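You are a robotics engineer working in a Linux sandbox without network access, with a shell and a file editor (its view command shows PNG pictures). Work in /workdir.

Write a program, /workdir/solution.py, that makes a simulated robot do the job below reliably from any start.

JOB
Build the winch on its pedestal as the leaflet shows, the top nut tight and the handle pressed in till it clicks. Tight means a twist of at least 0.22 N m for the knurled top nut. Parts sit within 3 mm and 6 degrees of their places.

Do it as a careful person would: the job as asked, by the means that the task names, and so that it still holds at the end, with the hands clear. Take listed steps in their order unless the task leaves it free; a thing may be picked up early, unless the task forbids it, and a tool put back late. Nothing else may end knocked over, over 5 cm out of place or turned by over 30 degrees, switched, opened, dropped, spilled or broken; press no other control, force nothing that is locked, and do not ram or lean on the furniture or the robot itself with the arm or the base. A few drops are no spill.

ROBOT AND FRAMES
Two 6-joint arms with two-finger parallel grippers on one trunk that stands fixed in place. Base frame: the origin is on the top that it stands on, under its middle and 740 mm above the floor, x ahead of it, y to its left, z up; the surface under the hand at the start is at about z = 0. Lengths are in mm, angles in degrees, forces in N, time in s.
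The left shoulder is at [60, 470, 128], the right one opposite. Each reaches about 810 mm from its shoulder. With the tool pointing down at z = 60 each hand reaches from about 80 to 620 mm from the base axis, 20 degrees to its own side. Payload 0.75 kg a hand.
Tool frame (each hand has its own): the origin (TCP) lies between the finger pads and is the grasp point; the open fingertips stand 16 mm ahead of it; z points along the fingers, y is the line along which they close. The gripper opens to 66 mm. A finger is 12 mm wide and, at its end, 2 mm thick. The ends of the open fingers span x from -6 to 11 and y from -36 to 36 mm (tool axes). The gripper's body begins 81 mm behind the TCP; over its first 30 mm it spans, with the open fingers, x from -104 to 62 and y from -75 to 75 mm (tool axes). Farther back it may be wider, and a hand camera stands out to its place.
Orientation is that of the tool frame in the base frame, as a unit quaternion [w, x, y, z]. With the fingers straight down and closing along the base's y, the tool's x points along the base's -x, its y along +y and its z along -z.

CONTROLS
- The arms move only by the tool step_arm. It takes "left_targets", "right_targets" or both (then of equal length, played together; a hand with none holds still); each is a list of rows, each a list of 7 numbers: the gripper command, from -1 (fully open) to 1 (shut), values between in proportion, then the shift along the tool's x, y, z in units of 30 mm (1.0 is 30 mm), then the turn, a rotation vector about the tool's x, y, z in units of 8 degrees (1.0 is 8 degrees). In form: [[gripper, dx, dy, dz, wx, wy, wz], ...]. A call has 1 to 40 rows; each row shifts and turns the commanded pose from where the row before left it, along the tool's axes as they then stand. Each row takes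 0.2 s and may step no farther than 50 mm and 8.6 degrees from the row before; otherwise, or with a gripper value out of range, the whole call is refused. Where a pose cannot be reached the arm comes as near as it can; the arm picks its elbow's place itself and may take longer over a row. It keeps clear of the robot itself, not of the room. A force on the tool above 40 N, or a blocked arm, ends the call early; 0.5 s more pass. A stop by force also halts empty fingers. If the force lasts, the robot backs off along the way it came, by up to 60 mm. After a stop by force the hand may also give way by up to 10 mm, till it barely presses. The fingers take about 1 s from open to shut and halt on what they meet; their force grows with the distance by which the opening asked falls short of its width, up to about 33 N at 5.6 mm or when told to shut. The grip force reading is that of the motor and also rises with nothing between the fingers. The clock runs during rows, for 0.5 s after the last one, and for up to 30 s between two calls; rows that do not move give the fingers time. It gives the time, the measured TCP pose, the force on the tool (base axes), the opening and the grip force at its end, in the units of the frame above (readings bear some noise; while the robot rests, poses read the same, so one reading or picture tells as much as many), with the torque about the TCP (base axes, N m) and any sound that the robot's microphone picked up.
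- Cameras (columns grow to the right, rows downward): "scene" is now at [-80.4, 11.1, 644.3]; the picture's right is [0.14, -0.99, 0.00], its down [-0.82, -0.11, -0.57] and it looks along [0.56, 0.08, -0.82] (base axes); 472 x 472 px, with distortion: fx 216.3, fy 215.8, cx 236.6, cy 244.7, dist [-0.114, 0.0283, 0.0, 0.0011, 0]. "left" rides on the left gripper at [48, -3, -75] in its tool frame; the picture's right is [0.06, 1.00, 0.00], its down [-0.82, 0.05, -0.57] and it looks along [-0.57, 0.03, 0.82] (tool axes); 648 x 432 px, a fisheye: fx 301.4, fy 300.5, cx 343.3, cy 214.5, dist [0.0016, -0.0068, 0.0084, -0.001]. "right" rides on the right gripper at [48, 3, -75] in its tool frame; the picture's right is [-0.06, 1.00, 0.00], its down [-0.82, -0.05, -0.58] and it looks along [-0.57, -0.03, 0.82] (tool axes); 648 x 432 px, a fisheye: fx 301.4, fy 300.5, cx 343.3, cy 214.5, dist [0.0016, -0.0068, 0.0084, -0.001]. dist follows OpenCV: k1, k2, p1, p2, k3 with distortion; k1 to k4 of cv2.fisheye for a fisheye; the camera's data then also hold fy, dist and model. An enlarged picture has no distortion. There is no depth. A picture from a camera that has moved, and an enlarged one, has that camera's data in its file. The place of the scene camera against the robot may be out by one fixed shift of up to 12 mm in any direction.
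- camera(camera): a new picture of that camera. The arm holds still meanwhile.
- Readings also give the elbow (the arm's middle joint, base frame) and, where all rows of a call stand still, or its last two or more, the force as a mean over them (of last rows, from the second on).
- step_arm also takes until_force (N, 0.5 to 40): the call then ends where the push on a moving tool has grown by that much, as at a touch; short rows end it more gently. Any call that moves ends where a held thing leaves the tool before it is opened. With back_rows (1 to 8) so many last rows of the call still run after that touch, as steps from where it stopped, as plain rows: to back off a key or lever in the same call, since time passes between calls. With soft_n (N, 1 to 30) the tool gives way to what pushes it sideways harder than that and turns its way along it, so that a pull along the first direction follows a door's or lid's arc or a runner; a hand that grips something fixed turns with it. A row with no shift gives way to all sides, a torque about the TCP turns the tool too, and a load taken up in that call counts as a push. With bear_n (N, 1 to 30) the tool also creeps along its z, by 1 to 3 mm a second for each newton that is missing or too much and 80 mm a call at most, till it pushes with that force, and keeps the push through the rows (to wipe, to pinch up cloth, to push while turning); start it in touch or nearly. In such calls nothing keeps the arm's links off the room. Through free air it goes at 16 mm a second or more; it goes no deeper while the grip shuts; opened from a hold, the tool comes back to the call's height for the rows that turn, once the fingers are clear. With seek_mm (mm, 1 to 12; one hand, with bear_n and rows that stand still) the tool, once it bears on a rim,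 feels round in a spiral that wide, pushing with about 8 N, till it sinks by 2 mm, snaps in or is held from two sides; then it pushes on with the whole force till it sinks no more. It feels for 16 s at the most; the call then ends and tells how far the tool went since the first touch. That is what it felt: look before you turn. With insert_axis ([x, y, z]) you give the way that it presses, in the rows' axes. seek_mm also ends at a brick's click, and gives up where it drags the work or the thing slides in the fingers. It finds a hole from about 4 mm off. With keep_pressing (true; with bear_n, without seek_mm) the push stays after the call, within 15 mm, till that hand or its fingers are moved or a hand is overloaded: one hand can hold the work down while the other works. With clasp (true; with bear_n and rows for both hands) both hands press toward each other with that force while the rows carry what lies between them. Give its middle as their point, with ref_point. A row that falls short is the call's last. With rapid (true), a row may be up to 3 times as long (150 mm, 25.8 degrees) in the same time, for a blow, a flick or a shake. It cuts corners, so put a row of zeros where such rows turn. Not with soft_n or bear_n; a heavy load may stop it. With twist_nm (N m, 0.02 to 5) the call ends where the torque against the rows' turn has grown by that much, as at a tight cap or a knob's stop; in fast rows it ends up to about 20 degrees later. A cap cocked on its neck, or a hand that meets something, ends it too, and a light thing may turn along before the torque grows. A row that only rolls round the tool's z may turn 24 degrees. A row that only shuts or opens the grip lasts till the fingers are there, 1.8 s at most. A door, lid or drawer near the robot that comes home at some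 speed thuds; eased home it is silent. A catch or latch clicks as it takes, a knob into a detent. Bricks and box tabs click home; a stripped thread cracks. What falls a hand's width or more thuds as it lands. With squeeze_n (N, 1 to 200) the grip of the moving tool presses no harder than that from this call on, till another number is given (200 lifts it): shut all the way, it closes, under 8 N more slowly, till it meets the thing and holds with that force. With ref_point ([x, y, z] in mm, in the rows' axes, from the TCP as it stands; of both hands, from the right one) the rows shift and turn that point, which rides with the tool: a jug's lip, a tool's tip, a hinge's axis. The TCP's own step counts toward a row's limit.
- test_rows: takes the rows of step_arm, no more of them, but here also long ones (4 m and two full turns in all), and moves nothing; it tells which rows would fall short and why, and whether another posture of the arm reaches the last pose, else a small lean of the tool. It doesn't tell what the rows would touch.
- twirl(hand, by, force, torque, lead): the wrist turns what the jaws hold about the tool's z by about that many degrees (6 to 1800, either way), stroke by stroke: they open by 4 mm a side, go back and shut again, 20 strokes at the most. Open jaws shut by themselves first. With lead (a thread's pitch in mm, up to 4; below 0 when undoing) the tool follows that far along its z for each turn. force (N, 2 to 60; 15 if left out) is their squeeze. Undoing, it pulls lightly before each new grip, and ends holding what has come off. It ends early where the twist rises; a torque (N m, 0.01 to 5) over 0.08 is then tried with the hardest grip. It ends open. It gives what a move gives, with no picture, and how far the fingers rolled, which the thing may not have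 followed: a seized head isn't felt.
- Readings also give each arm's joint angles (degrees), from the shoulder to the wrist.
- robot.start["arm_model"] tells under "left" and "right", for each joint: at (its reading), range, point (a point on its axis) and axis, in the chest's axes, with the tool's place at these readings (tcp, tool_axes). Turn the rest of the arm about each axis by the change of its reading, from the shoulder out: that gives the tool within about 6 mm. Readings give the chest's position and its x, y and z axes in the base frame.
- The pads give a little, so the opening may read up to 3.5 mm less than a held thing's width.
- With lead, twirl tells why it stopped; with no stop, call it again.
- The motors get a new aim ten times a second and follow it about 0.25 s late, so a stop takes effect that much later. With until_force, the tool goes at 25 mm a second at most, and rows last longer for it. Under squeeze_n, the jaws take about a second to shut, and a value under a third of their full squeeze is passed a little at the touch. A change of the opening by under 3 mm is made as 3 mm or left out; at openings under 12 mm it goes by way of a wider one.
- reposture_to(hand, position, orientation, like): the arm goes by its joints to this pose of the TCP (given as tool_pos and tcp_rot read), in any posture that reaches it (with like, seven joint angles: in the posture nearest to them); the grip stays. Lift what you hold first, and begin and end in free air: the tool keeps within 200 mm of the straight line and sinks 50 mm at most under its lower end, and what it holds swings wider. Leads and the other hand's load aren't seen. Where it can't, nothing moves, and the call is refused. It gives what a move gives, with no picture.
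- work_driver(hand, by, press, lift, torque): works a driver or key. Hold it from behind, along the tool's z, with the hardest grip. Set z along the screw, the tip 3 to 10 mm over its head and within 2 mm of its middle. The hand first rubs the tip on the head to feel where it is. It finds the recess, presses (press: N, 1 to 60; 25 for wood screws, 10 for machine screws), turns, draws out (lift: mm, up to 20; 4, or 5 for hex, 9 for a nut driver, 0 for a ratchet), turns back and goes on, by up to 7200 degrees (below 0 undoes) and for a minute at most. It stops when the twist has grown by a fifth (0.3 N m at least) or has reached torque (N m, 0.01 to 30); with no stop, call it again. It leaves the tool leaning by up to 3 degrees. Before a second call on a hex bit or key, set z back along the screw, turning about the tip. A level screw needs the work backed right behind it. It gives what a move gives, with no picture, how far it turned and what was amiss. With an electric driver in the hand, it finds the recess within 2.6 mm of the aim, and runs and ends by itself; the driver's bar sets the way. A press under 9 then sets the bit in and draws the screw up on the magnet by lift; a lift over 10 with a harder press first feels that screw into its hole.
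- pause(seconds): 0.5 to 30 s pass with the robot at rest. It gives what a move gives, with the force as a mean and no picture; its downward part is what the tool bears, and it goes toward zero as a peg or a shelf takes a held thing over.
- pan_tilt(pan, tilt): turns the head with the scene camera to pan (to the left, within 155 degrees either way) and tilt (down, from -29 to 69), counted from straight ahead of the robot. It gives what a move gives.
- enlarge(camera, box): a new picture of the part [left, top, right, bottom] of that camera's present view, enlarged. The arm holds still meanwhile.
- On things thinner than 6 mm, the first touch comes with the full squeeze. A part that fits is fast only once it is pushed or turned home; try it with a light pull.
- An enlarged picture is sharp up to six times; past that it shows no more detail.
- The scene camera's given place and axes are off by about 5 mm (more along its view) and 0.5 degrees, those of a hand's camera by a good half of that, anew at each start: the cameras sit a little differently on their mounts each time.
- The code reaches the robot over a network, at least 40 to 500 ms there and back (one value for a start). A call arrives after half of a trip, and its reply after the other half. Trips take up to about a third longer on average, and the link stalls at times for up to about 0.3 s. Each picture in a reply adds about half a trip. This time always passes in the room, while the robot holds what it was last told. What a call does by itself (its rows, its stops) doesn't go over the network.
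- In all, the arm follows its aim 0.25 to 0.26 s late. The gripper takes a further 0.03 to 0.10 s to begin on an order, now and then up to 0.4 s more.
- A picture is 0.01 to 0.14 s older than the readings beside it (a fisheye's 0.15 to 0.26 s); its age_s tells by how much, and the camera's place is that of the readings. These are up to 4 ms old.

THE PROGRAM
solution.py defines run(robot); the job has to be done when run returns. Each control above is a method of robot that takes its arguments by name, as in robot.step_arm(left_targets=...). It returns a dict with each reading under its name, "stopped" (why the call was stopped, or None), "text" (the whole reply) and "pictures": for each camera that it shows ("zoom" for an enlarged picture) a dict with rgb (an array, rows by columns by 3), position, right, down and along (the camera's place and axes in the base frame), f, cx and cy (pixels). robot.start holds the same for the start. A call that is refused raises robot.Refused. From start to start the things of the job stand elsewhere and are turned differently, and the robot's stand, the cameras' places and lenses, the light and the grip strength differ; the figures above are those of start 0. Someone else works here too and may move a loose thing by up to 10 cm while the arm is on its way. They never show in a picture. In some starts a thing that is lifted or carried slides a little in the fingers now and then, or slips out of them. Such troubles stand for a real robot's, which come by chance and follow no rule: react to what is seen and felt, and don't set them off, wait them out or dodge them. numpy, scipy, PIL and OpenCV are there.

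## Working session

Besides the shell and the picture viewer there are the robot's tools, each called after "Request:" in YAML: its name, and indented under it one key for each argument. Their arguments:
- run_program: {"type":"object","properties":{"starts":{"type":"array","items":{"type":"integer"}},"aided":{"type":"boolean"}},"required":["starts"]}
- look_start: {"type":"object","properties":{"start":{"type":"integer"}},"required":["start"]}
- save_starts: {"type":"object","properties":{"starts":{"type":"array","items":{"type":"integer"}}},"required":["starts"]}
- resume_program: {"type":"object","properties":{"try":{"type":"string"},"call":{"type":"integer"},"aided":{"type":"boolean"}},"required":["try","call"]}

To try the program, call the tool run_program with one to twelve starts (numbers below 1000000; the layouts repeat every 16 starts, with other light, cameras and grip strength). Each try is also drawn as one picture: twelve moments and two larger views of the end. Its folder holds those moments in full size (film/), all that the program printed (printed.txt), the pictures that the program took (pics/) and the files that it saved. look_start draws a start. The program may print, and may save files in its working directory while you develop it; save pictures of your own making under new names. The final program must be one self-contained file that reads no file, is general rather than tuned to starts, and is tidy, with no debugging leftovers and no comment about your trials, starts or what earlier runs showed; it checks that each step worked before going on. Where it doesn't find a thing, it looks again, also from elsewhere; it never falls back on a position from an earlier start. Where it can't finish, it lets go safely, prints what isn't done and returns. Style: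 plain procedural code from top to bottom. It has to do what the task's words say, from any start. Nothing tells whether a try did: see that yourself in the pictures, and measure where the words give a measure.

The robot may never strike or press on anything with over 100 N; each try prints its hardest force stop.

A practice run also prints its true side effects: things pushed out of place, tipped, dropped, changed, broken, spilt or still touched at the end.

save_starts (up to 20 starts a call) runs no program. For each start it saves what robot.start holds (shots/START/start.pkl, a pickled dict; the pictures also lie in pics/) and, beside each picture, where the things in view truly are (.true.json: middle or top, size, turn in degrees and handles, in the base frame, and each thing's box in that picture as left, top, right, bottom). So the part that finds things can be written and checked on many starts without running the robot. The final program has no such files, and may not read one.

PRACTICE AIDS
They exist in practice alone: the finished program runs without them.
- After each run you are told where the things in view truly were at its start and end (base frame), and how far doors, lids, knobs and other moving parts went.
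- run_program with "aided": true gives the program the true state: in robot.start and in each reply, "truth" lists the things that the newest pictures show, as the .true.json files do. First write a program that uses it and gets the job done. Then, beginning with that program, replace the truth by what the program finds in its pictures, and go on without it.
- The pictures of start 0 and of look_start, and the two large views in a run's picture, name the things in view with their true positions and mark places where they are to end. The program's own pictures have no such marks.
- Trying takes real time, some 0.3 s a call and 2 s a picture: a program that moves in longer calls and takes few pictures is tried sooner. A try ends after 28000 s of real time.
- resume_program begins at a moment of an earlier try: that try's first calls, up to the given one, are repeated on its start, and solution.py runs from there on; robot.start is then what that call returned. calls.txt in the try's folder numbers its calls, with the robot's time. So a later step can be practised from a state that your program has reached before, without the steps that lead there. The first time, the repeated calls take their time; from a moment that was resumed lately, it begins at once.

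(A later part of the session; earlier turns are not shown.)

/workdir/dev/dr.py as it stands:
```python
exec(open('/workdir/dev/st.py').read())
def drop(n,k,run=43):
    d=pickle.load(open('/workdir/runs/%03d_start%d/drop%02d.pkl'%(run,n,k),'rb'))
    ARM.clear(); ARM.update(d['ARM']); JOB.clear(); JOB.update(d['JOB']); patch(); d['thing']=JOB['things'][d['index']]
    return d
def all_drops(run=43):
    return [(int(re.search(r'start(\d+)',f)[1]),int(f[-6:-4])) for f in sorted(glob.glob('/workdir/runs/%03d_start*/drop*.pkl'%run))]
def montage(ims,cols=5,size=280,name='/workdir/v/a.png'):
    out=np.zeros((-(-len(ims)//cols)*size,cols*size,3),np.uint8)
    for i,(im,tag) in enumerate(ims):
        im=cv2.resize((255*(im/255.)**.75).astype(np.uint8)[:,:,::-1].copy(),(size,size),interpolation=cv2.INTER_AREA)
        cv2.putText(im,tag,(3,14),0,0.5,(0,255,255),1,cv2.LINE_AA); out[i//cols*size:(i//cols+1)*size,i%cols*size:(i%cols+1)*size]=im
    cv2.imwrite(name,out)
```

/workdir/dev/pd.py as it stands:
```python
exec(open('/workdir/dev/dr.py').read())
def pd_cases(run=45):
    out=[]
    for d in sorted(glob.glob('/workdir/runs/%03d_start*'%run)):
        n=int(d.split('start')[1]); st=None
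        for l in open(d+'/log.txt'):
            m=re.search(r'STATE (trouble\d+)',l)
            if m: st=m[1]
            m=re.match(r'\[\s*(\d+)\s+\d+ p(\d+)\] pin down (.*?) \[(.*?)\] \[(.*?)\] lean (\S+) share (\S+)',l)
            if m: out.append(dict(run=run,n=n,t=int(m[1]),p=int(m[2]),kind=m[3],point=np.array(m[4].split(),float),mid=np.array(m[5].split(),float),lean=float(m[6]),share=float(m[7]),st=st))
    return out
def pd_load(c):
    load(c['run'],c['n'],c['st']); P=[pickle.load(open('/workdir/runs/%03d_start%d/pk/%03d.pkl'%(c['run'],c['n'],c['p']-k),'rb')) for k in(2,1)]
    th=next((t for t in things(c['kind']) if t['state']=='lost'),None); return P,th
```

Request:
run_program:
  starts: [33,37,38,39,40,43,45,46]
  aided: true

```text
start 33: the program ran to its end; ended at 6092 s after 2819 calls; force stops 0; side effects: st jaw high on the floor; st handle was dropped, not set down; st drum was dropped, not set down; st arm was dropped, not set down; st jaw low was dropped, not set down; picture: runs/047_start33/film.png
truly, at the start (base frame, mm): gear pin middle [287.0, -99.0, 15.0], turned -4.0 degrees; gear middle [435.0, -32.0, 6.0], turned -163.0 degrees; gear pin middle [470.0, 75.0, 15.0], turned 6.0 degrees; gear middle [123.0, -144.0, 6.0], turned -110.0 degrees; pawl middle [481.0, 21.0, 7.0], turned -35.0 degrees; pawl middle [314.0, 170.0, 7.0], turned -18.0 degrees; pawl middle [362.0, -252.0, 7.0], turned 115.0 degrees; pawl middle [507.0, -26.0, 7.0], turned 158.0 degrees; drum washer middle [445.0, -254.0, 15.0], turned -90.0 degrees; roller cage middle [216.0, -61.0, 12.0], turned -11.0 degrees; roller cage middle [542.0, -284.0, 12.0], turned 161.0 degrees; spacer middle [357.0, -87.0, 5.0], turned 86.0 degrees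; drum middle [350.0, 270.0, 50.0], turned -14.0 degrees; deep jaw middle [378.0, 467.0, 17.0], turned -54.0 degrees; stripper ring middle [130.0, 343.0, 5.0], turned 147.0 degrees; flat jaw middle [164.0, 25.0, 8.0], turned 94.0 degrees
truly, at the end (base frame, mm): gear pin middle [287.0, -99.0, 15.0], turned -4.0 degrees; gear middle [435.0, -32.0, 6.0], turned -163.0 degrees; gear pin middle [142.0, -70.0, 15.0], turned -23.0 degrees; gear middle [123.0, -144.0, 6.0], turned -110.0 degrees; pawl middle [481.0, 21.0, 7.0], turned -35.0 degrees; pawl middle [314.0, 170.0, 7.0], turned -18.0 degrees; pawl middle [362.0, -252.0, 7.0], turned 115.0 degrees; pawl middle [507.0, -26.0, 7.0], turned 158.0 degrees; drum washer middle [445.0, -254.0, 15.0], turned -90.0 degrees; roller cage middle [216.0, -61.0, 12.0], turned -11.0 degrees; roller cage middle [542.0, -284.0, 12.0], turned 161.0 degrees; spacer middle [357.0, -87.0, 5.0], turned 86.0 degrees; drum middle [382.0, 229.0, 56.0], turned 19.0 degrees; deep jaw middle [139.0, 80.0, 17.0], turned 134.0 degrees; stripper ring middle [130.0, 343.0, 5.0], turned 147.0 degrees; flat jaw middle [-2758.0, -1745.0, -732.0], turned 132.0 degrees
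failed [(15, 'flat jaw', 'no flat jaw is to be seen'), (10, 'drum', 'the left camera cannot get a look')]
done 16 real 5370 s troubles ['1066 no flat jaw is to be seen', '1631 no flat jaw is to be seen', '2185 no flat jaw is to be seen', '2669 no flat jaw is to be seen', '3166 no flat jaw is to be seen', '3622 no flat jaw is to be seen', '4059 no flat jaw is to be seen', '4508 no flat jaw is to be seen', '4949 no flat jaw is to be seen', '5742 the left camera cannot get a look', '5824 the left camera cannot get a look', '5845 the left camera cannot get a look', '5845 the left camera cannot get a look', '5845 the left camera cannot get a look', '5845 the left camera cannot get a look', '5845 the left camera cannot get a look', '5845 the left camera cannot get a look', '5845 the left camera cannot get a look', '5845 the left camera cannot get a look']

start 37: the program ran to its end; ended at 2114 s after 883 calls; force stops 0; side effects: st jaw low was dropped, not set down; st handle was dropped, not set down; st arm was dropped, not set down; picture: runs/047_start37/film.png
truly, at the start (base frame, mm): gear pin middle [669.0, -297.0, 15.0], turned 116.0 degrees; gear middle [409.0, -248.0, 6.0], turned -153.0 degrees; gear pin middle [413.0, -167.0, 15.0], turned -117.0 degrees; gear middle [525.0, -53.0, 6.0], turned 93.0 degrees; pawl middle [442.0, -137.0, 7.0], turned -68.0 degrees; pawl middle [479.0, -66.0, 7.0], turned -30.0 degrees; pawl middle [289.0, -141.0, 7.0], turned 142.0 degrees; pawl middle [262.0, -347.0, 7.0], turned -31.0 degrees; drum washer middle [495.0, -304.0, 15.0], turned -90.0 degrees; roller cage middle [154.0, -73.0, 12.0], turned 33.0 degrees; roller cage middle [261.0, -246.0, 12.0], turned -55.0 degrees; spacer middle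 [574.0, -278.0, 5.0], turned 154.0 degrees; drum middle [363.0, 189.0, 50.0], turned -174.0 degrees; deep jaw middle [129.0, 153.0, 17.0], turned -141.0 degrees; stripper ring middle [332.0, 460.0, 5.0], turned 173.0 degrees; flat jaw middle [182.0, 288.0, 8.0], turned 70.0 degrees
truly, at the end (base frame, mm): gear pin middle [380.0, 35.0, 40.0], turned 56.0 degrees; gear middle [408.0, -248.0, 6.0], turned -153.0 degrees; gear pin middle [390.0, -207.0, 4.0], turned 151.0 degrees; gear middle [525.0, -53.0, 6.0], turned 93.0 degrees; pawl middle [442.0, -137.0, 7.0], turned -68.0 degrees; pawl middle [479.0, -66.0, 7.0], turned -30.0 degrees; pawl middle [283.0, -119.0, 3.0], turned 178.0 degrees; pawl middle [262.0, -347.0, 7.0], turned -31.0 degrees; drum washer middle [495.0, -304.0, 15.0], turned -90.0 degrees; roller cage middle [154.0, -73.0, 12.0], turned 33.0 degrees; roller cage middle [261.0, -246.0, 12.0], turned -55.0 degrees; spacer middle [574.0, -278.0, 5.0], turned 154.0 degrees; drum middle [341.0, 162.0, 50.0], turned 163.0 degrees; deep jaw middle [155.0, 144.0, 17.0], turned -145.0 degrees; stripper ring middle [332.0, 460.0, 5.0], turned 173.0 degrees; flat jaw middle [253.0, 142.0, 8.0], turned 144.0 degrees
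failed []
done 15 real 3040 s troubles []

start 38: the program ran to its end; ended at 1834 s after 814 calls; force stops 3, the hardest at 46 N; side effects: st handle was dropped, not set down; st drum was dropped, not set down; st arm was dropped, not set down; st jaw low was dropped, not set down; picture: runs/047_start38/film.png
truly, at the start (base frame, mm): gear pin middle [289.0, -93.0, 15.0], turned 40.0 degrees; gear middle [240.0, -108.0, 6.0], turned 94.0 degrees; gear pin middle [510.0, 130.0, 15.0], turned -6.0 degrees; gear middle [340.0, -93.0, 6.0], turned 117.0 degrees; pawl middle [320.0, -156.0, 7.0], turned 18.0 degrees; pawl middle [282.0, -179.0, 7.0], turned 131.0 degrees; pawl middle [523.0, 15.0, 7.0], turned -71.0 degrees; pawl middle [257.0, -251.0, 7.0], turned 123.0 degrees; drum washer middle [445.0, -254.0, 15.0], turned -90.0 degrees; roller cage middle [406.0, -344.0, 12.0], turned -40.0 degrees; roller cage middle [287.0, -313.0, 12.0], turned 178.0 degrees; spacer middle [539.0, -236.0, 5.0], turned -57.0 degrees; drum middle [306.0, 270.0, 50.0], turned -84.0 degrees; deep jaw middle [286.0, 465.0, 17.0], turned 90.0 degrees; stripper ring middle [146.0, 36.0, 5.0], turned 35.0 degrees; flat jaw middle [110.0, 274.0, 8.0], turned 126.0 degrees
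truly, at the end (base frame, mm): gear pin middle [249.0, -131.0, 4.0], turned -32.0 degrees; gear middle [240.0, -108.0, 6.0], turned 94.0 degrees; gear pin middle [145.0, 152.0, 15.0], turned 154.0 degrees; gear middle [341.0, -94.0, 6.0], turned 117.0 degrees; pawl middle [319.0, -195.0, 3.0], turned 69.0 degrees; pawl middle [282.0, -179.0, 7.0], turned 131.0 degrees; pawl middle [523.0, 15.0, 7.0], turned -71.0 degrees; pawl middle [257.0, -251.0, 7.0], turned 123.0 degrees; drum washer middle [445.0, -254.0, 15.0], turned -90.0 degrees; roller cage middle [406.0, -344.0, 12.0], turned -40.0 degrees; roller cage middle [287.0, -313.0, 12.0], turned 178.0 degrees; spacer middle [539.0, -236.0, 5.0], turned -57.0 degrees; drum middle [247.0, 236.0, 50.0], turned -62.0 degrees; deep jaw middle [196.0, -296.0, 17.0], turned -13.0 degrees; stripper ring middle [146.0, 36.0, 5.0], turned 35.0 degrees; flat jaw middle [300.0, 430.0, 8.0], turned -23.0 degrees
failed []
done 15 real 2701 s troubles []

start 39: the program ran to its end; ended at 1910 s after 842 calls; force stops 0; side effects: st spindle was dropped, not set down; st jaw low was dropped, not set down; st arm was dropped, not set down; st handle was dropped, not set down; picture: runs/047_start39/film.png
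truly, at the start (base frame, mm): gear pin middle [156.0, 159.0, 15.0], turned 41.0 degrees; gear middle [450.0, 98.0, 6.0], turned -2.0 degrees; gear pin middle [610.0, -107.0, 15.0], turned -145.0 degrees; gear middle [226.0, -90.0, 6.0], turned -11.0 degrees; pawl middle [225.0, 34.0, 7.0], turned 1.0 degrees; pawl middle [403.0, -213.0, 7.0], turned -146.0 degrees; pawl middle [267.0, 26.0, 7.0], turned -22.0 degrees; pawl middle [311.0, 26.0, 7.0], turned -92.0 degrees; drum washer middle [442.0, -153.0, 15.0], turned -93.0 degrees; roller cage middle [365.0, 13.0, 12.0], turned 90.0 degrees; roller cage middle [174.0, 8.0, 12.0], turned 77.0 degrees; spacer middle [180.0, -280.0, 5.0], turned 28.0 degrees; drum middle [291.0, 387.0, 50.0], turned -74.0 degrees; deep jaw middle [616.0, 508.0, 17.0], turned -87.0 degrees; stripper ring middle [214.0, 258.0, 5.0], turned -62.0 degrees; flat jaw middle [296.0, 568.0, 8.0], turned 94.0 degrees
truly, at the end (base frame, mm): gear pin middle [145.0, 101.0, 15.0], turned -50.0 degrees; gear middle [442.0, 103.0, 6.0], turned -1.0 degrees; gear pin middle [610.0, -107.0, 15.0], turned -145.0 degrees; gear middle [226.0, -90.0, 6.0], turned -11.0 degrees; pawl middle [225.0, 34.0, 7.0], turned 1.0 degrees; pawl middle [403.0, -213.0, 7.0], turned -146.0 degrees; pawl middle [267.0, 26.0, 7.0], turned -22.0 degrees; pawl middle [264.0, -10.0, 3.0], turned -44.0 degrees; drum washer middle [442.0, -153.0, 15.0], turned -93.0 degrees; roller cage middle [387.0, 5.0, 12.0], turned 101.0 degrees; roller cage middle [174.0, 8.0, 12.0], turned 77.0 degrees; spacer middle [180.0, -280.0, 5.0], turned 28.0 degrees; drum middle [276.0, 424.0, 50.0], turned -158.0 degrees; deep jaw middle [613.0, 501.0, 17.0], turned -86.0 degrees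; stripper ring middle [214.0, 258.0, 5.0], turned -62.0 degrees; flat jaw middle [319.0, -14.0, 8.0], turned -27.0 degrees
failed []
done 15 real 2600 s troubles ['1197 the spindle is not under the hand', '1661 the feeder is not under the hand']

start 40: the program ran to its end; ended at 7293 s after 3671 calls; force stops 4, the hardest at 45 N; side effects: st handle was dropped, not set down; st drum was dropped, not set down; st spindle was dropped, not set down; st arm was dropped, not set down; st jaw low was dropped, not set down; picture: runs/047_start40/film.png
truly, at the start (base frame, mm): gear pin middle [434.0, -209.0, 15.0], turned 99.0 degrees; gear middle [335.0, -79.0, 6.0], turned -84.0 degrees; gear pin middle [213.0, -59.0, 15.0], turned -95.0 degrees; gear middle [350.0, -320.0, 6.0], turned 149.0 degrees; pawl middle [314.0, -162.0, 7.0], turned -128.0 degrees; pawl middle [391.0, -234.0, 7.0], turned -166.0 degrees; pawl middle [283.0, 116.0, 7.0], turned -44.0 degrees; pawl middle [450.0, -91.0, 7.0], turned -72.0 degrees; drum washer middle [494.0, -186.0, 14.0], turned -91.0 degrees; roller cage middle [221.0, 97.0, 12.0], turned 148.0 degrees; roller cage middle [245.0, -119.0, 12.0], turned 93.0 degrees; spacer middle [147.0, -177.0, 5.0], turned 114.0 degrees; drum middle [386.0, 292.0, 50.0], turned -98.0 degrees; deep jaw middle [294.0, 515.0, 17.0], turned 79.0 degrees; stripper ring middle [253.0, 195.0, 5.0], turned 82.0 degrees; flat jaw middle [94.0, 272.0, 8.0], turned 87.0 degrees
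truly, at the end (base frame, mm): gear pin middle [434.0, -209.0, 15.0], turned 99.0 degrees; gear middle [335.0, -79.0, 6.0], turned -85.0 degrees; gear pin middle [248.0, -15.0, 4.0], turned -92.0 degrees; gear middle [350.0, -320.0, 6.0], turned 149.0 degrees; pawl middle [405.0, -334.0, 3.0], turned 57.0 degrees; pawl middle [441.0, -244.0, 3.0], turned -9.0 degrees; pawl middle [283.0, 116.0, 7.0], turned -44.0 degrees; drum washer middle [494.0, -186.0, 14.0], turned -91.0 degrees; roller cage middle [221.0, 97.0, 12.0], turned 148.0 degrees; roller cage middle [250.0, -134.0, 12.0], turned 101.0 degrees; spacer middle [147.0, -177.0, 5.0], turned 114.0 degrees; drum middle [381.0, 602.0, 50.0], turned -32.0 degrees; deep jaw middle [757.0, 296.0, 20.0], turned -136.0 degrees; stripper ring middle [253.0, 195.0, 5.0], turned 82.0 degrees; flat jaw middle [182.0, -6.0, 8.0], turned -30.0 degrees; feeder arm middle [511.0, 42.0, 5.0], turned 94.0 degrees
failed [(16, 'feeder', 'no hand can take the feeder'), (13, 'deep jaw', 'no deep jaw is to be seen')]
done 15 real 6840 s troubles ['320 no hand can take the feeder', '382 no hand can take the feeder', '445 no hand can take the feeder', '508 no hand can take the feeder', '570 no hand can take the feeder', '633 no hand can take the feeder', '695 no hand can take the feeder', '758 no hand can take the feeder', '820 no hand can take the feeder', '1635 no deep jaw is to be seen', '2222 no deep jaw is to be seen', '2812 no deep jaw is to be seen', '3300 no deep jaw is to be seen', '3764 no deep jaw is to be seen', '4181 no deep jaw is to be seen', '4609 no deep jaw is to be seen', '5031 no deep jaw is to be seen', '5497 no deep jaw is to be seen', '6067 the handle slipped out', '6122 the handle is not where it was', '6327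 the fingers do not get round the handle', '6375 the fingers do not get round the handle', '6450 the fingers do not get round the handle', '6502 the fingers do not get round the handle', '6549 the handle is not under the hand', '7180 the flat jaw is not where it was']

start 43: the program ran to its end; ended at 2416 s after 992 calls; force stops 0; side effects: st arm was dropped, not set down; st drum was dropped, not set down; st handle was dropped, not set down; st jaw low was dropped, not set down; st spindle was dropped, not set down; picture: runs/047_start43/film.png
truly, at the start (base frame, mm): gear pin middle [594.0, -118.0, 15.0], turned -150.0 degrees; gear middle [355.0, -220.0, 6.0], turned 137.0 degrees; gear pin middle [406.0, -64.0, 15.0], turned -59.0 degrees; gear middle [263.0, -294.0, 6.0], turned -3.0 degrees; pawl middle [231.0, 80.0, 7.0], turned -32.0 degrees; pawl middle [182.0, 296.0, 7.0], turned 172.0 degrees; pawl middle [520.0, -24.0, 7.0], turned 174.0 degrees; pawl middle [240.0, 1.0, 7.0], turned 150.0 degrees; drum washer middle [445.0, -154.0, 15.0], turned -90.0 degrees; roller cage middle [211.0, -137.0, 12.0], turned 18.0 degrees; roller cage middle [79.0, 94.0, 12.0], turned 74.0 degrees; spacer middle [224.0, -64.0, 5.0], turned 78.0 degrees; drum middle [351.0, 353.0, 50.0], turned -94.0 degrees; deep jaw middle [341.0, 576.0, 17.0], turned -44.0 degrees; stripper ring middle [190.0, 219.0, 5.0], turned 150.0 degrees; flat jaw middle [45.0, 238.0, 8.0], turned 116.0 degrees
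truly, at the end (base frame, mm): gear middle [361.0, -229.0, 6.0], turned 144.0 degrees; gear pin middle [406.0, -64.0, 15.0], turned -59.0 degrees; gear middle [263.0, -294.0, 6.0], turned -3.0 degrees; pawl middle [231.0, 80.0, 7.0], turned -32.0 degrees; pawl middle [257.0, 341.0, 3.0], turned 34.0 degrees; pawl middle [399.0, -86.0, 7.0], turned 25.0 degrees; drum washer middle [445.0, -154.0, 15.0], turned -90.0 degrees; roller cage middle [157.0, -157.0, 12.0], turned 37.0 degrees; roller cage middle [53.0, 51.0, 12.0], turned 66.0 degrees; spacer middle [224.0, -66.0, 5.0], turned 75.0 degrees; drum middle [65.0, 94.0, 49.0], turned 77.0 degrees; deep jaw middle [286.0, -39.0, 17.0], turned 128.0 degrees; stripper ring middle [199.0, 219.0, 5.0], turned 136.0 degrees; flat jaw middle [472.0, -301.0, 8.0], turned -21.0 degrees; feeder arm middle [146.0, -247.0, 5.0], turned 4.0 degrees; spindle middle [107.0, -4.0, 11.0], turned -178.0 degrees
failed []
done 15 real 2871 s troubles ['1678 the handle is not where it was', '1773 the deep jaw is not where it was', '2219 the flat jaw is not where it was']

start 45: the program ran to its end; ended at 1647 s after 780 calls; force stops 0; side effects: none; picture: runs/047_start45/film.png
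truly, at the start (base frame, mm): gear pin middle [508.0, -152.0, 15.0], turned -169.0 degrees; gear middle [317.0, -79.0, 6.0], turned 126.0 degrees; gear pin middle [440.0, -31.0, 15.0], turned 2.0 degrees; gear middle [216.0, -279.0, 6.0], turned -65.0 degrees; pawl middle [224.0, -232.0, 7.0], turned -37.0 degrees; pawl middle [216.0, -4.0, 7.0], turned -52.0 degrees; pawl middle [145.0, -237.0, 7.0], turned -59.0 degrees; pawl middle [170.0, -332.0, 7.0], turned 167.0 degrees; drum washer middle [443.0, -257.0, 15.0], turned -90.0 degrees; roller cage middle [133.0, -8.0, 12.0], turned -158.0 degrees; roller cage middle [360.0, -305.0, 12.0], turned 170.0 degrees; spacer middle [541.0, -321.0, 5.0], turned 173.0 degrees; drum middle [309.0, 367.0, 50.0], turned 7.0 degrees; deep jaw middle [543.0, 385.0, 17.0], turned -179.0 degrees; stripper ring middle [331.0, 239.0, 5.0], turned 159.0 degrees; flat jaw middle [34.0, 268.0, 8.0], turned 54.0 degrees
truly, at the end (base frame, mm): gear middle [318.0, -79.0, 6.0], turned 126.0 degrees; gear pin middle [157.0, 80.0, 15.0], turned 97.0 degrees; gear middle [216.0, -279.0, 6.0], turned -65.0 degrees; pawl middle [224.0, -232.0, 7.0], turned -37.0 degrees; pawl middle [216.0, -4.0, 7.0], turned -52.0 degrees; pawl middle [145.0, -237.0, 7.0], turned -59.0 degrees; pawl middle [170.0, -332.0, 7.0], turned 167.0 degrees; drum washer middle [443.0, -257.0, 15.0], turned -90.0 degrees; roller cage middle [133.0, -8.0, 12.0], turned -158.0 degrees; roller cage middle [360.0, -305.0, 12.0], turned 170.0 degrees; spacer middle [541.0, -321.0, 5.0], turned 173.0 degrees; drum middle [279.0, 382.0, 50.0], turned -48.0 degrees; deep jaw middle [156.0, -116.0, 17.0], turned -44.0 degrees; stripper ring middle [341.0, 166.0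, 5.0], turned 163.0 degrees; flat jaw middle [198.0, 202.0, 8.0], turned 104.0 degrees; feeder arm middle [292.0, -90.0, 13.0], turned 140.0 degrees
failed []
done 15 real 2632 s troubles ['693 the pin is not where it was', '813 the pin is not under the hand', '1373 the left camera cannot get a look']

start 46: the program ran to its end; ended at 2448 s after 1127 calls; force stops 6, the hardest at 54 N; side effects: st arm was dropped, not set down; st handle was dropped, not set down; st spindle was dropped, not set down; st drum was dropped, not set down; picture: runs/047_start46/film.png
truly, at the start (base frame, mm): gear pin middle [501.0, 93.0, 4.0], turned 170.0 degrees; gear middle [527.0, -77.0, 6.0], turned -149.0 degrees; gear pin middle [273.0, -8.0, 15.0], turned -23.0 degrees; gear middle [274.0, -267.0, 6.0], turned 58.0 degrees; pawl middle [284.0, -454.0, 7.0], turned 63.0 degrees; pawl middle [347.0, -167.0, 7.0], turned -90.0 degrees; pawl middle [405.0, -245.0, 7.0], turned 23.0 degrees; pawl middle [115.0, -70.0, 7.0], turned -101.0 degrees; drum washer middle [495.0, -304.0, 15.0], turned -90.0 degrees; roller cage middle [218.0, -39.0, 12.0], turned 169.0 degrees; roller cage middle [363.0, -455.0, 12.0], turned -42.0 degrees; spacer middle [275.0, -135.0, 5.0], turned 104.0 degrees; drum middle [364.0, 193.0, 50.0], turned -80.0 degrees; deep jaw middle [326.0, 346.0, 17.0], turned -84.0 degrees; stripper ring middle [85.0, 175.0, 5.0], turned 173.0 degrees; flat jaw middle [184.0, 338.0, 8.0], turned -104.0 degrees
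truly, at the end (base frame, mm): gear pin middle [591.0, 124.0, 4.0], turned 2.0 degrees; gear middle [527.0, -76.0, 6.0], turned -150.0 degrees; gear pin middle [380.0, 35.0, 40.0], turned -101.0 degrees; gear middle [278.0, -276.0, 6.0], turned 67.0 degrees; pawl middle [284.0, -454.0, 7.0], turned 63.0 degrees; pawl middle [352.0, -255.0, 7.0], turned -131.0 degrees; pawl middle [405.0, -245.0, 7.0], turned 23.0 degrees; pawl middle [103.0, -59.0, 7.0], turned 161.0 degrees; drum washer middle [495.0, -304.0, 15.0], turned -90.0 degrees; roller cage middle [217.0, -35.0, 12.0], turned 175.0 degrees; roller cage middle [363.0, -455.0, 12.0], turned -42.0 degrees; spacer middle [351.0, -117.0, 5.0], turned 163.0 degrees; drum middle [305.0, 157.0, 50.0], turned -78.0 degrees; deep jaw middle [145.0, 29.0, 17.0], turned 144.0 degrees; stripper ring middle [85.0, 175.0, 5.0], turned 173.0 degrees; flat jaw middle [505.0, 20.0, 8.0], turned 77.0 degrees
failed []
done 15 real 3126 s troubles ['251 the feeder is not under the hand', '1219 the pin is not where it was', '1418 the fingers do not get round the spindle', '1440 the spindle is not under the hand']
```

```bash
cd /workdir; cat /tmp/mc2.txt | tail -32 | cut -c1-110; grep -c "" runs/047_start*/log.txt; grep -H "DROPPED\|lean 1[2-9][0-9].* share 0.[5-9]" runs/047_start*/log.txt | grep -v DROPPED | cut -c1-170
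```

```text
19 2 2 gear False [ 469. -198.] [ 146. -158.] no hand can take the gear 0 0 3 s
20 5 11 pawl False [ 473. -151.] [  93. -155.] no hand can take the pawl 0 0 3 s
   moved handle for pin
36 1 5 pawl False [302. -50.] [-35. -94.] no hand can take the pawl 0 0 5 s
   moved spindle for pin
48 9 11 pawl False [-11.  59.] [-298.  -35.] no hand can take the pawl 0 0 3 s
62 3 5 pawl True [466. -74.] [ 91. -75.] no hand can take the pawl 0 0 11 s
65 15 11 pawl False [288.  33.] [-86.  34.] no hand can take the pawl 0 0 4 s
68 2 11 pawl False [234. -55.] [-89. -14.] no hand can take the pawl 0 0 3 s
72 5 0 pin True [ 533. -159.] [ 154. -162.] no hand can take the pin 0 0 8 s
73 3 5 pawl False [287.  13.] [-87.  13.] no hand can take the pawl 0 0 3 s
78 12 0 pin True [544. 265.] [227. 169.] no hand can take the pin 0 0 6 s
86 6 4 pawl False [278. -36.] [-54. -91.] no hand can take the pawl 0 0 3 s
   moved cage for pawl
104 10 0 pin True [466.  52.] [ 87. -51.] no hand can take the pin 0 0 8 s
   moved ring for pin
   moved spindle for pawl
119 15 11 pawl False [318. -94.] [-56. -92.] no hand can take the pawl 0 0 3 s
   moved cage for pawl
135 1 5 pawl False [ 429. -103.] [  92. -147.] no hand can take the pawl 0 0 5 s
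145 4 1 pin True [621. 161.] [241. -47.] no hand can take the pin 0 0 4 s
   moved feeder for pawl
   moved handle for pin
   moved handle for pin
163 11 5 pawl True [240. 210.] [-91.  52.] no hand can take the pawl 0 0 10 s
166 2 0 pin True [409. -38.] [87.  2.] no hand can take the pin 0 0 13 s
173 4 11 pawl True [351. 111.] [-29. -96.] no hand can take the pawl 0 0 33 s
174 12 4 pawl False [315.   2.] [ -3. -94.] no hand can take the pawl 0 0 13 s
   moved cage for gear
   moved spindle for pin
   moved handle for pin
total 190
runs/047_start33/log.txt:1127
runs/047_start37/log.txt:904
runs/047_start38/log.txt:866
runs/047_start39/log.txt:846
runs/047_start40/log.txt:1983
runs/047_start43/log.txt:988
runs/047_start45/log.txt:832
runs/047_start46/log.txt:1034
runs/047_start33/log.txt:[5025 4742 p1721] pin down deep jaw [378. 158.  17.] [377.12 174.59  23.54] lean 157.68 share 0.9
runs/047_start38/log.txt:[ 500 1113 p130] pin down flat jaw [114.  170.    7.5] [111.96 170.27   7.5 ] lean 180.0 share 0.7
runs/047_start38/log.txt:[ 703 1278 p167] pin down deep jaw [362. 162.  17.] [354.9  179.69  17.  ] lean 180.0 share 0.8
runs/047_start38/log.txt:[1561 2515 p302] pin down feeder [ 310.  -198.     4.5] [ 313.47 -193.85    4.5 ] lean 180.0 share 0.68
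runs/047_start39/log.txt:[ 606  975 p145] pin down flat jaw [438.  278.    7.5] [449.12 277.71   7.5 ] lean 180.0 share 0.68
runs/047_start43/log.txt:[ 730 1065 p163] pin down deep jaw [442. 142.  47.] [456.77 128.67  23.08] lean 160.0 share 0.64
runs/047_start43/log.txt:[2077 2666 p353] pin down feeder [454.   66.    4.5] [432.28  78.22   4.5 ] lean 180.0 share 0.57
runs/047_start43/log.txt:[2315 2819 p390] pin down flat jaw [122.  210.    7.5] [135.7  216.19   7.5 ] lean 180.0 share 0.74
runs/047_start46/log.txt:[ 880 1367 p241] pin down deep jaw [410. 114.  17.] [421.42 105.23  25.59] lean 145.75 share 0.64
runs/047_start46/log.txt:[2239 3013 p450] pin down feeder [ 98.  230.    4.5] [109.26 254.44   4.5 ] lean 180.0 share 0.59
```

```bash
cd /workdir; cat dev/lg.sh; dev/lg.sh 47 40 230 385 | cut -c1-200; dev/lg.sh 47 40 1000 1640 | grep "DROPPED\|pin down\|TROUBLE\|find" | cut -c1-200
```

```text
#!/bin/sh
# lg.sh RUN START FROM TO [all]   (at most 70 lines)
f=/workdir/runs/$(printf %03d $1)_start$2/log.txt
if [ -z "$5" ]; then X="guess|sight|\] arm |  press|  slide|measure|  push|stops so far|at grip|\] over|\] find"; else X="guess|sight|\] arm |stops so far"; fi
grep '^\[' $f | grep -v -E "$X" | awk -v a=$3 -v b=$4 '{s=$0; sub(/^\[ */,"",s); split(s,p," "); if (p[1]+0>=a && p[1]+0<=b) print}' | cut -c1-170 | head -${N:-70}
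[ 234  309 p79] closely handle 0 [0. 0. 0. 0. 0. 0.]
[ 237  324 p80] closely handle 0.27 [ 8.33 -0.81 13.84 -9.31 -1.1   4.91]
[ 243  337 p81] closely handle 0.62 [  1.53  -3.08   3.31 -11.12   2.93  -1.14]
[ 243  348 p81] PLAN feeder [506.76   7.24   0.57] left lean 25 score 27.3 {'seat_spin': 0.0, 'release': 1.0} 
[ 254  351 p82] closely feeder 0.68 [ 3.37 -0.09  0.33  0.    0.   -0.56]
[ 275  358 p83] gripped feeder 44.6 30.4 [-0.29  0.27 -0.55 -0.13  0.28 -0.01]
[ 286  364 p83] TEXT heard: thud
[ 286  364 p83] DROPPED feeder [ 64.27 -50.52 214.56] 17
[ 286  364 p83] TROUBLE the feeder was let fall
[ 286  364 p83] STATE trouble286 t=286.90
[ 320  520 p97] pin down feeder [506.   34.    4.5] [482.37  28.68   4.  ] lean 0.0 share 0.6
[ 320  552 p97] TROUBLE no hand can take the feeder
[ 320  552 p97] STATE trouble320 t=320.30
[ 382  689 p111] pin down feeder [506.   34.    4.5] [482.26  27.76   4.  ] lean 0.0 share 0.62
[ 382  718 p111] TROUBLE no hand can take the feeder
[ 382  718 p111] STATE trouble382 t=382.70
[1002 1851 p243] DROPPED deep jaw [ 42.97 177.3  170.22] 19
[1002 1851 p243] TROUBLE the deep jaw was let fall
[1032 1890 p257] pin down deep jaw [718. 658.  17.] [743.8  650.69  48.39] lean 90.24 share 0.18
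[1058 1939 p259] pin down deep jaw [490.  18.  17.] [485.93  22.93  -5.92] lean 0.0 share 0.23
[1081 1980 p261] pin down deep jaw [498. -30.  17.] [501.03 -72.82  42.01] lean 89.84 share 0.22
[1112 2005 p263] pin down deep jaw [694. 698.  17.] [665.82 723.98  24.56] lean 90.65 share 0.15
[1137 2039 p266] pin down deep jaw [415.79 271.05 168.74] [386.75 285.43 126.39] lean 180.0 share 0.22
[1230 2176 p316] pin down deep jaw [490.  34.  17.] [481.56  27.22  -5.14] lean 0.0 share 0.27
[1263 2207 p318] pin down deep jaw [ 726. -478.   17.] [ 714.58 -491.74   15.93] lean 91.72 share 0.19
[1293 2249 p321] pin down deep jaw [462.  -2.  37.] [485.62  20.99  -5.49] lean 0.0 share 0.28
[1318 2272 p324] pin down deep jaw [415.79 271.05 168.74] [386.62 284.75 125.04] lean 0.0 share 0.3
[1421 2443 p375] pin down deep jaw [ 710. -478.   17.] [ 725.2  -497.21   -1.03] lean 90.46 share 0.24
[1440 2480 p377] pin down deep jaw [518.  42.  17.] [484.07  20.06 -11.35] lean 26.49 share 0.0
[1459 2512 p379] pin down deep jaw [702. 654.  17.] [696.25 638.18  23.67] lean 90.09 share 0.14
[1472 2533 p381] pin down deep jaw [415.79 271.05 168.74] [388.21 284.38 123.07] lean 0.0 share 0.26
[1583 2690 p432] pin down deep jaw [ 722. -494.   17.] [ 713.46 -481.85   15.12] lean 89.82 share 0.21
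[1609 2710 p435] pin down deep jaw [522.  26.  17.] [481.97  28.13  -7.78] lean 0.0 share 0.0
[1635 2726 p438] pin down deep jaw [415.79 271.05 168.74] [371.86 252.6  151.7 ] lean 110.41 share 0.22
[1635 2727 p438] TROUBLE no deep jaw is to be seen
```

```bash
cd /workdir; dev/lg.sh 47 33 5560 5850 | cut -c1-200; echo; dev/lg.sh 47 45 1330 1420; echo; grep -h "STOP\|stopped\|N on" runs/047_start{38,46,40}/log.txt | cut -c1-220 | head -20
```

```text
[5575 5008 p1786] pin down spindle [ 418.   -166.     32.45] [ 463.22 -178.99   11.96] lean 89.95 share 0.34
[5597 5021 p1788] pin down spindle [398.   234.    12.45] [442.57 201.59   2.16] lean 88.13 share 0.46
[5613 5033 p1790] pin down spindle [466.   214.    32.45] [436.28 208.28  18.12] lean 89.36 share 0.21
[5629 5050 p1792] pin down spindle [329.32  42.07 232.41] [354.31  36.07 195.1 ] lean 90.13 share 0.27
[5645 5054 p1793] inspect spindle True [-1.11  1.43  0.45 -0.    0.    0.  ]
[5645 5062 p1793] PLAN handle [416.35 153.88  14.63] left lean -102 score 40.2 {'seat_spin': 60.0, 'release': 2.0} 
[5658 5066 p1794] closely handle 0 [ 0.  0.  0.  0. -0. -0.]
[5662 5071 p1795] closely handle 0.61 [-0.3   1.04  1.41  0.12  2.38  0.29]
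[5684 5077 p1796] gripped handle 12.6 32.1 [-0.06  0.02 -0.18  0.67  0.11  0.11]
[5695 5081 p1796] DROPPED handle [ -1.87   0.37 316.87] 35
[5695 5082 p1796] TROUBLE the handle was let fall
[5695 5082 p1796] STATE trouble5695 t=5695.90
[5700 5083 p1796] TEXT heard: thud
[5732 5098 p1809] inspect handle False [ 0.  0.  0.  0.  0. -0.]
[5737 5100 p1810] inspect handle False [ 0.  0.  0.  0.  0. -0.]
[5742 5103 p1811] inspect handle False [ 0.  0.  0.  0.  0. -0.]
[5742 5103 p1811] TROUBLE the left camera cannot get a look
[5742 5103 p1811] STATE trouble5742 t=5742.30
[5749 5104 p1811] PLAN drum [265.1  273.67   0.  ] left lean -80 score 33.0 {'seat_spin': 0.0, 'release': 1.0} 
[5757 5107 p1812] closely drum 0.7 [-1.28  2.42 -0.51 -0.   -0.   -5.91]
[5779 5114 p1813] gripped drum 57.1 32.7 [ 0.19  0.35 -0.28 -0.1   0.2  -0.19]
[5791 5119 p1813] TEXT heard: thud
[5791 5119 p1813] DROPPED drum [ 11.7  195.92 224.76] 35
[5791 5119 p1813] TROUBLE the drum was let fall
[5791 5119 p1813] STATE trouble5791 t=5791.10
[5824 5154 p1827] pin down drum [398. 214.  45.] [383.87 225.31  57.21] lean 97.46 share 0.63
[5824 5156 p1827] PLAN drum [377.84 269.52  63.05] left lean -80 score 81.7 {} [340. 300.]
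[5824 5156 p1827] TROUBLE the left camera cannot get a look
[5824 5156 p1827] STATE trouble5824 t=5824.80
[5845 5161 p1827] PLAN drum [377.84 269.52  63.05] left lean -80 score 81.7 {} [340. 300.]
[5845 5161 p1827] TROUBLE the left camera cannot get a look
[5845 5161 p1827] STATE trouble5845 t=5845.60
[5845 5162 p1827] PLAN drum [377.84 269.52  63.05] left lean -80 score 81.7 {} [340. 300.]
[5845 5162 p1827] TROUBLE the left camera cannot get a look
[5845 5162 p1827] STATE trouble5845 t=5845.60
[5845 5164 p1827] PLAN drum [377.84 269.52  63.05] left lean -80 score 81.7 {} [340. 300.]
[5845 5164 p1827] TROUBLE the left camera cannot get a look
[5845 5164 p1827] STATE trouble5845 t=5845.60
[5845 5165 p1827] PLAN drum [377.84 269.52  63.05] left lean -80 score 81.7 {} [340. 300.]
[5845 5165 p1827] TROUBLE the left camera cannot get a look
[5845 5165 p1827] STATE trouble5845 t=5845.60
[5845 5167 p1827] PLAN drum [377.84 269.52  63.05] left lean -80 score 81.7 {} [340. 300.]
[5845 5167 p1827] TROUBLE the left camera cannot get a look
[5845 5167 p1827] STATE trouble5845 t=5845.60
[5845 5168 p1827] PLAN drum [377.84 269.52  63.05] left lean -80 score 81.7 {} [340. 300.]
[5845 5168 p1827] TROUBLE the left camera cannot get a look
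[5845 5168 p1827] STATE trouble5845 t=5845.60
[5845 5170 p1827] PLAN drum [377.84 269.52  63.05] left lean -80 score 81.7 {} [340. 300.]
[5845 5170 p1827] TROUBLE the left camera cannot get a look
[5845 5170 p1827] STATE trouble5845 t=5845.60
[5845 5171 p1827] PLAN drum [377.84 269.52  63.05] left lean -80 score 81.7 {} [340. 300.]
[5845 5171 p1827] TROUBLE the left camera cannot get a look
[5845 5171 p1827] STATE trouble5845 t=5845.60
[5845 5171 p1827] GAVE UP 10 the left camera cannot get a look
[5845 5174 p1827] PLAN feeder [ 191.72 -259.33   -0.5 ] right lean 40 score 25.4 {'seat_spin': 0.0, 'release': 1.0} 

[1340 1993 p283] DROPPED handle [ -6.05   3.97 222.18] 0
[1340 1993 p283] TROUBLE the handle was let fall
[1340 1993 p283] STATE trouble1340 t=1340.60
[1344 1994 p283] TEXT heard: thud
[1365 2010 p296] inspect handle False [ 0.  0.  0.  0.  0. -0.]
[1369 2013 p297] inspect handle False [ 0.  0.  0.  0.  0. -0.]
[1373 2016 p298] inspect handle False [ 0.  0.  0.  0.  0. -0.]
[1373 2016 p298] TROUBLE the left camera cannot get a look
[1373 2016 p298] STATE trouble1373 t=1373.50
[1378 2018 p298] PLAN drum [318.47 360.47   0.72] left lean -80 score 33.5 {'seat_spin': 0.0, 'release': 1.0} 
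[1384 2021 p299] closely drum 0.71 [-0.11 -0.09 -0.92  0.    0.   -0.06]
[1400 2028 p300] gripped drum 56.4 31.8 [ 0.36  0.17 -0.47  0.42  0.05  0.6 ]
[1403 2029 p300] DROPPED drum [-19.38 314.89  23.91] 0
[1403 2029 p300] TROUBLE the drum was let fall
[1403 2029 p300] STATE trouble1403 t=1403.90

[1821 2697 p326] STOPPED left stopped in row 3 (left hand): the force on the tool passed its limit at 45 N (the readings are from after the stop); the commanded pose is now the measured one
[1822 2697 p326] STOPPED left stopped in row 3 (left hand): the force on the tool passed its limit at 45 N (the readings are from after the stop); the commanded pose is now the measured one
[1823 2698 p326] STOPPED left stopped in row 3 (left hand): the force on the tool passed its limit at 46 N (the readings are from after the stop); the commanded pose is now the measured one
[ 799 1293 p225] STOPPED right stopped in row 13 (right hand): the force on the tool passed its limit at 54 N (the readings are from after the stop); the commanded pose is now the measured one
[ 800 1294 p225] STOPPED right stopped in row 4 (right hand): the force on the tool passed its limit at 47 N (the readings are from after the stop); the commanded pose is now the measured one
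[ 802 1295 p225] STOPPED right stopped in row 4 (right hand): the force on the tool passed its limit at 51 N (the readings are from after the stop); the commanded pose is now the measured one
[ 803 1295 p225] STOPPED right stopped in row 4 (right hand): the force on the tool passed its limit at 54 N (the readings are from after the stop); the commanded pose is now the measured one
[ 804 1296 p225] STOPPED right stopped in row 4 (right hand): the force on the tool passed its limit at 46 N (the readings are from after the stop); the commanded pose is now the measured one
[1416 1898 p327] STOPPED right stopped in row 3 (right hand): the force on the tool passed its limit at 40 N (the readings are from after the stop); the commanded pose is now the measured one
[6067 5962 p2008] STOPPED left stopped in row 8 (left hand): the held thing left the tool; the commanded pose is now the measured one
[6325 6136 p2057] STOPPED right stopped in row 4 (right hand): the force on the tool passed its limit at 40 N (the readings are from after the stop); the commanded pose is now the measured one
[6374 6164 p2060] STOPPED right stopped in row 2 (right hand): the force on the tool passed its limit at 42 N (the readings are from after the stop); the commanded pose is now the measured one
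[6448 6214 p2065] STOPPED right stopped in row 3 (right hand): the force on the tool passed its limit at 45 N (the readings are from after the stop); the commanded pose is now the measured one
[6500 6243 p2068] STOPPED right stopped in row 3 (right hand): the force on the tool passed its limit at 44 N (the readings are from after the stop); the commanded pose is now the measured one
```

```bash
cd /workdir; cat > /tmp/s3.py <<'E'
exec(open('/workdir/dev/pd.py').read())
C=pd_cases(47); ims=[]
for c in C:
    if (c['n'],c['t']) in ((40,320),) or (c['n']==33 and c['kind']=='drum' and c['t']<5850) or (c['n']==46 and c['kind']=='spindle' and 1350<c['t']<1480):
        print(c['n'],c['t'],c['kind'],c['mid'],c['lean'],c['share'])
        P,th=pd_load(c); ims+=[(p['rgb'],'%d %d'%(c['n'],c['t'])) for p in P]
montage(ims[:12],4,340)
E
OMP_NUM_THREADS=1 python /tmp/s3.py
```

```text
33 5824 drum [383.87 225.31  57.21] 97.46 0.63
40 320 feeder [482.37  28.68   4.  ] 0.0 0.6
46 1382 spindle [210.78 -88.71  10.26] 87.53 0.6
46 1473 spindle [211.4  -87.2   10.58] 87.14 0.5
```

View /workdir/v/a.png

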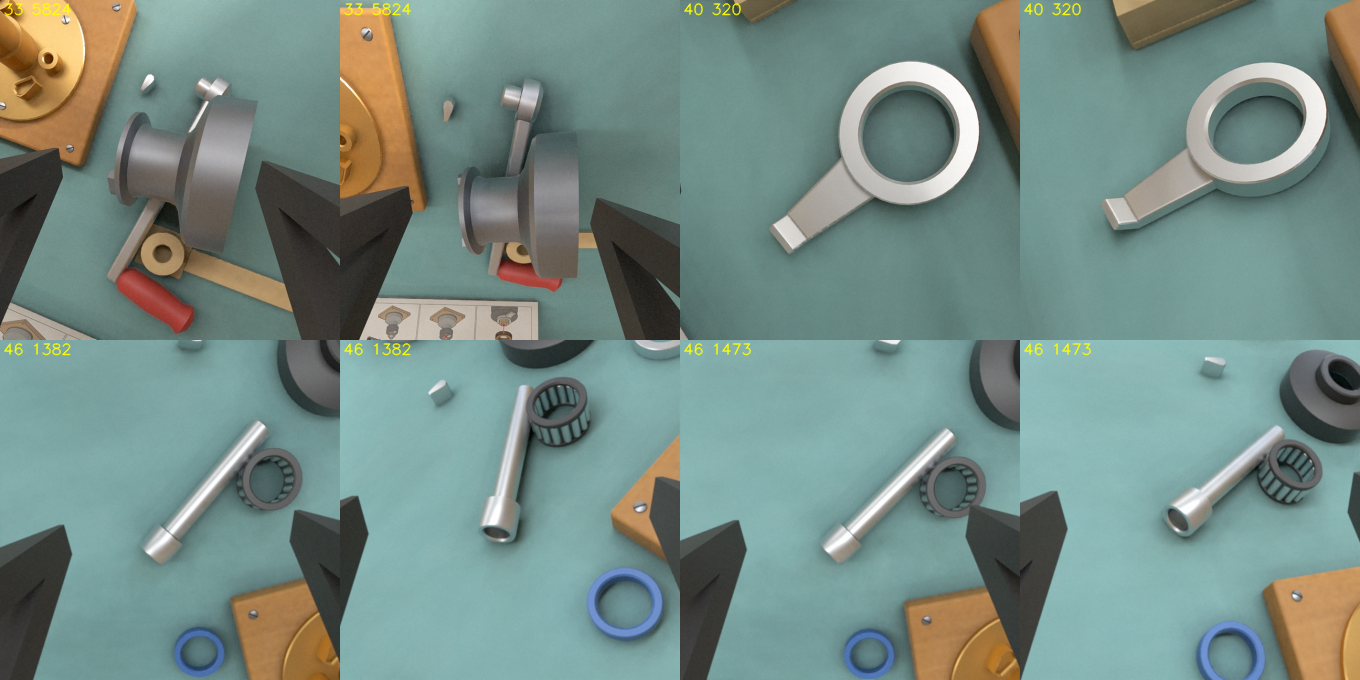

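```bash
cd /workdir; dev/lg.sh 47 38 1770 1835 all| cut -c1-150; echo; dev/lg.sh 47 46 735 830 all | grep -v "measure"| cut -c1-150; echo; dev/lg.sh 47 46 1382 1440 all | cut -c1-150
```

```text
[1780 2673 p324] measure flat jaw [-0.1  -0.23 -0.43  0.    0.    0.  ] 0.83 190 refined
[1780 2673 p324] closely flat jaw 0.83 [-0.1  -0.23 -0.43  0.    0.    0.  ]
[1785 2676 p325] measure flat jaw [-0.25  0.04  0.15  0.   -0.   -0.  ] 0.89 120 refined
[1794 2681 p325] at grip 3 [-0.77  0.06 -0.45 -0.23  0.23  0.14]
[1795 2682 p325] gripped flat jaw 42.3 33.1 [-0.76  0.16 -0.42 -0.23  0.23  0.14]
[1815 2694 p326] measure flat jaw [-0.09  0.12  0.13  0.08 -0.02  0.  ] 0.93 209 check_hold
[1818 2695 p326]   slide [-0.15  0.45  0.27 -0.17  0.01  0.26] [-2.4, -0.1, 10.2]
[1820 2696 p326]   press [ 0.36  0.59  2.38 -0.24 -0.01  0.43] [-0.34 -0.66 -2.08] [-6.4 -1.8 25.7]
[1821 2697 p326] STOPPED left stopped in row 3 (left hand): the force on the tool passed its limit at 45 N (the readings are from after the stop); the
[1821 2697 p326]   press [ 1.15  1.09  2.9  -0.42 -0.25  0.81] [-0.7  -1.42 -4.49] [-0.3 -0.9  7.7]
[1822 2697 p326] STOPPED left stopped in row 3 (left hand): the force on the tool passed its limit at 45 N (the readings are from after the stop); the
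[1822 2697 p326]   press [ 0.97  0.97  3.21 -0.38 -0.28  0.72] [-1.7  -1.72 -5.24] [-1.2 -1.5  9.5]
[1823 2698 p326] STOPPED left stopped in row 3 (left hand): the force on the tool passed its limit at 46 N (the readings are from after the stop); the
[1823 2698 p326]   press [ 1.07  1.08  3.32 -0.43 -0.26  0.81] [-1.9  -1.71 -5.16] [-1.4 -1.3  9.1]
[1833 2701 p326] END 15

[ 739 1239 p222] pin down flat jaw [ 530.  -126.    27.5] [545.75 -98.8   17.37] lean 17.46 share 0.59
[ 739 1274 p222] PLAN spindle [ 490.41 -147.76    3.84] right lean 30 score 43.3 {} [  96.87 -156.87]
[ 759 1279 p223] closely spindle 0.81 [-0.49  0.66  0.77  0.   -0.   -0.  ]
[ 779 1284 p224] at grip 8 [ 0.03  0.65  0.19 -0.02  0.1  -0.1 ]
[ 780 1285 p224] gripped spindle 24.5 30.0 [ 0.43  0.84  0.42  0.05  0.02 -0.21]
[ 799 1293 p225] STOPPED right stopped in row 13 (right hand): the force on the tool passed its limit at 54 N (the readings are from after the stop); 
[ 800 1294 p225] STOPPED right stopped in row 4 (right hand): the force on the tool passed its limit at 47 N (the readings are from after the stop); t
[ 802 1295 p225] STOPPED right stopped in row 4 (right hand): the force on the tool passed its limit at 51 N (the readings are from after the stop); t
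[ 802 1295 p225]   slide [ 7.42 -5.35 23.3  -2.75 -4.82 -0.49] [-2.0, 0.7, 4.4]
[ 803 1295 p225] STOPPED right stopped in row 4 (right hand): the force on the tool passed its limit at 54 N (the readings are from after the stop); t
[ 803 1295 p225]   press [12.76 -3.39 33.9  -0.61 -2.89 -1.98] [-12.69   2.92 -12.12] [-1.5  1.2  5.3]
[ 804 1296 p225] STOPPED right stopped in row 4 (right hand): the force on the tool passed its limit at 46 N (the readings are from after the stop); t
[ 804 1296 p225]   press [14.32 -4.36 39.31  0.26 -1.69 -2.01] [-16.25   4.13  -8.67] [-1.7  1.1  4.6]
[ 806 1297 p225]   press [16.13 -3.46 42.34  0.65 -0.9  -2.5 ] [-18.49   3.29  -6.44] [  1.8 -17.4  27.6]
[ 807 1297 p225]   press [16.66 -2.68 44.36  0.94 -0.41 -2.62] [-18.5    2.16  -4.85] [  2.7 -16.1  25.8]
[ 808 1297 p225] TEXT heard: thud
[ 810 1299 p225] PLAN deep jaw [319.73 343.94  -0.54] left lean 40 score 32.7 {'seat_spin': 285.0, 'release': 2.0} 
[ 823 1303 p226] closely deep jaw 0.89 [ 0.81 -0.41 -1.18 -0.   -0.   -0.  ]

[1382 1881 p325] measure spindle [-0.15 -0.21 -0.56 -0.65 -0.41  0.49] 0.6 396 any_pose
[1382 1883 p325] measure spindle [ 2.05  2.56  1.75  0.55  0.34 -3.48] 0.42 420 <genexpr>
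[1382 1883 p325] measure spindle [-0.07 -0.01 -1.63 -2.04 -1.4  -0.21] 0.55 388 <genexpr>
[1382 1883 p325] pin down spindle [ 230.   -118.     12.45] [210.78 -88.71  10.26] lean 87.53 share 0.6
[1382 1888 p325] PLAN spindle [176.52 -38.32   7.63] right lean -40 score 23.4 {'seat_spin': 240.0, 'release': 1.0} 
[1403 1893 p326] measure spindle [-0.45  1.06 -0.27  0.75  0.52  0.14] 0.62 224 refined
[1403 1893 p326] closely spindle 0.62 [-0.45  1.06 -0.27  0.75  0.52  0.14]
[1407 1896 p327] measure spindle [ 0.12 -0.02 -0.63  0.4   0.27 -0.22] 0.52 225 refined
[1416 1898 p327] STOPPED right stopped in row 3 (right hand): the force on the tool passed its limit at 40 N (the readings are from after the stop); t
[1416 1898 p327] at grip 2 [ 1.74  1.73  6.08  0.27 -1.04  0.33]
[1418 1899 p327] TROUBLE the fingers do not get round the spindle
[1418 1899 p327] STATE trouble1418 t=1418.20
[1423 1905 p327] PLAN spindle [176.28 -37.1    9.7 ] right lean 45 score 22.2 {'seat_spin': 75.0, 'release': 1.0} 
[1433 1908 p328] measure spindle [ 0.35  0.18 -0.5   0.05  0.03 -0.07] 0.59 211 refined
[1433 1908 p328] closely spindle 0.59 [ 0.35  0.18 -0.5   0.05  0.03 -0.07]
[1440 1912 p329] measure spindle [-0.67  1.99  2.24  1.34  1.1  -0.31] 0.36 243 refined
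[1440 1912 p329] TROUBLE the spindle is not under the hand
[1440 1912 p329] STATE trouble1440 t=1440.40
```

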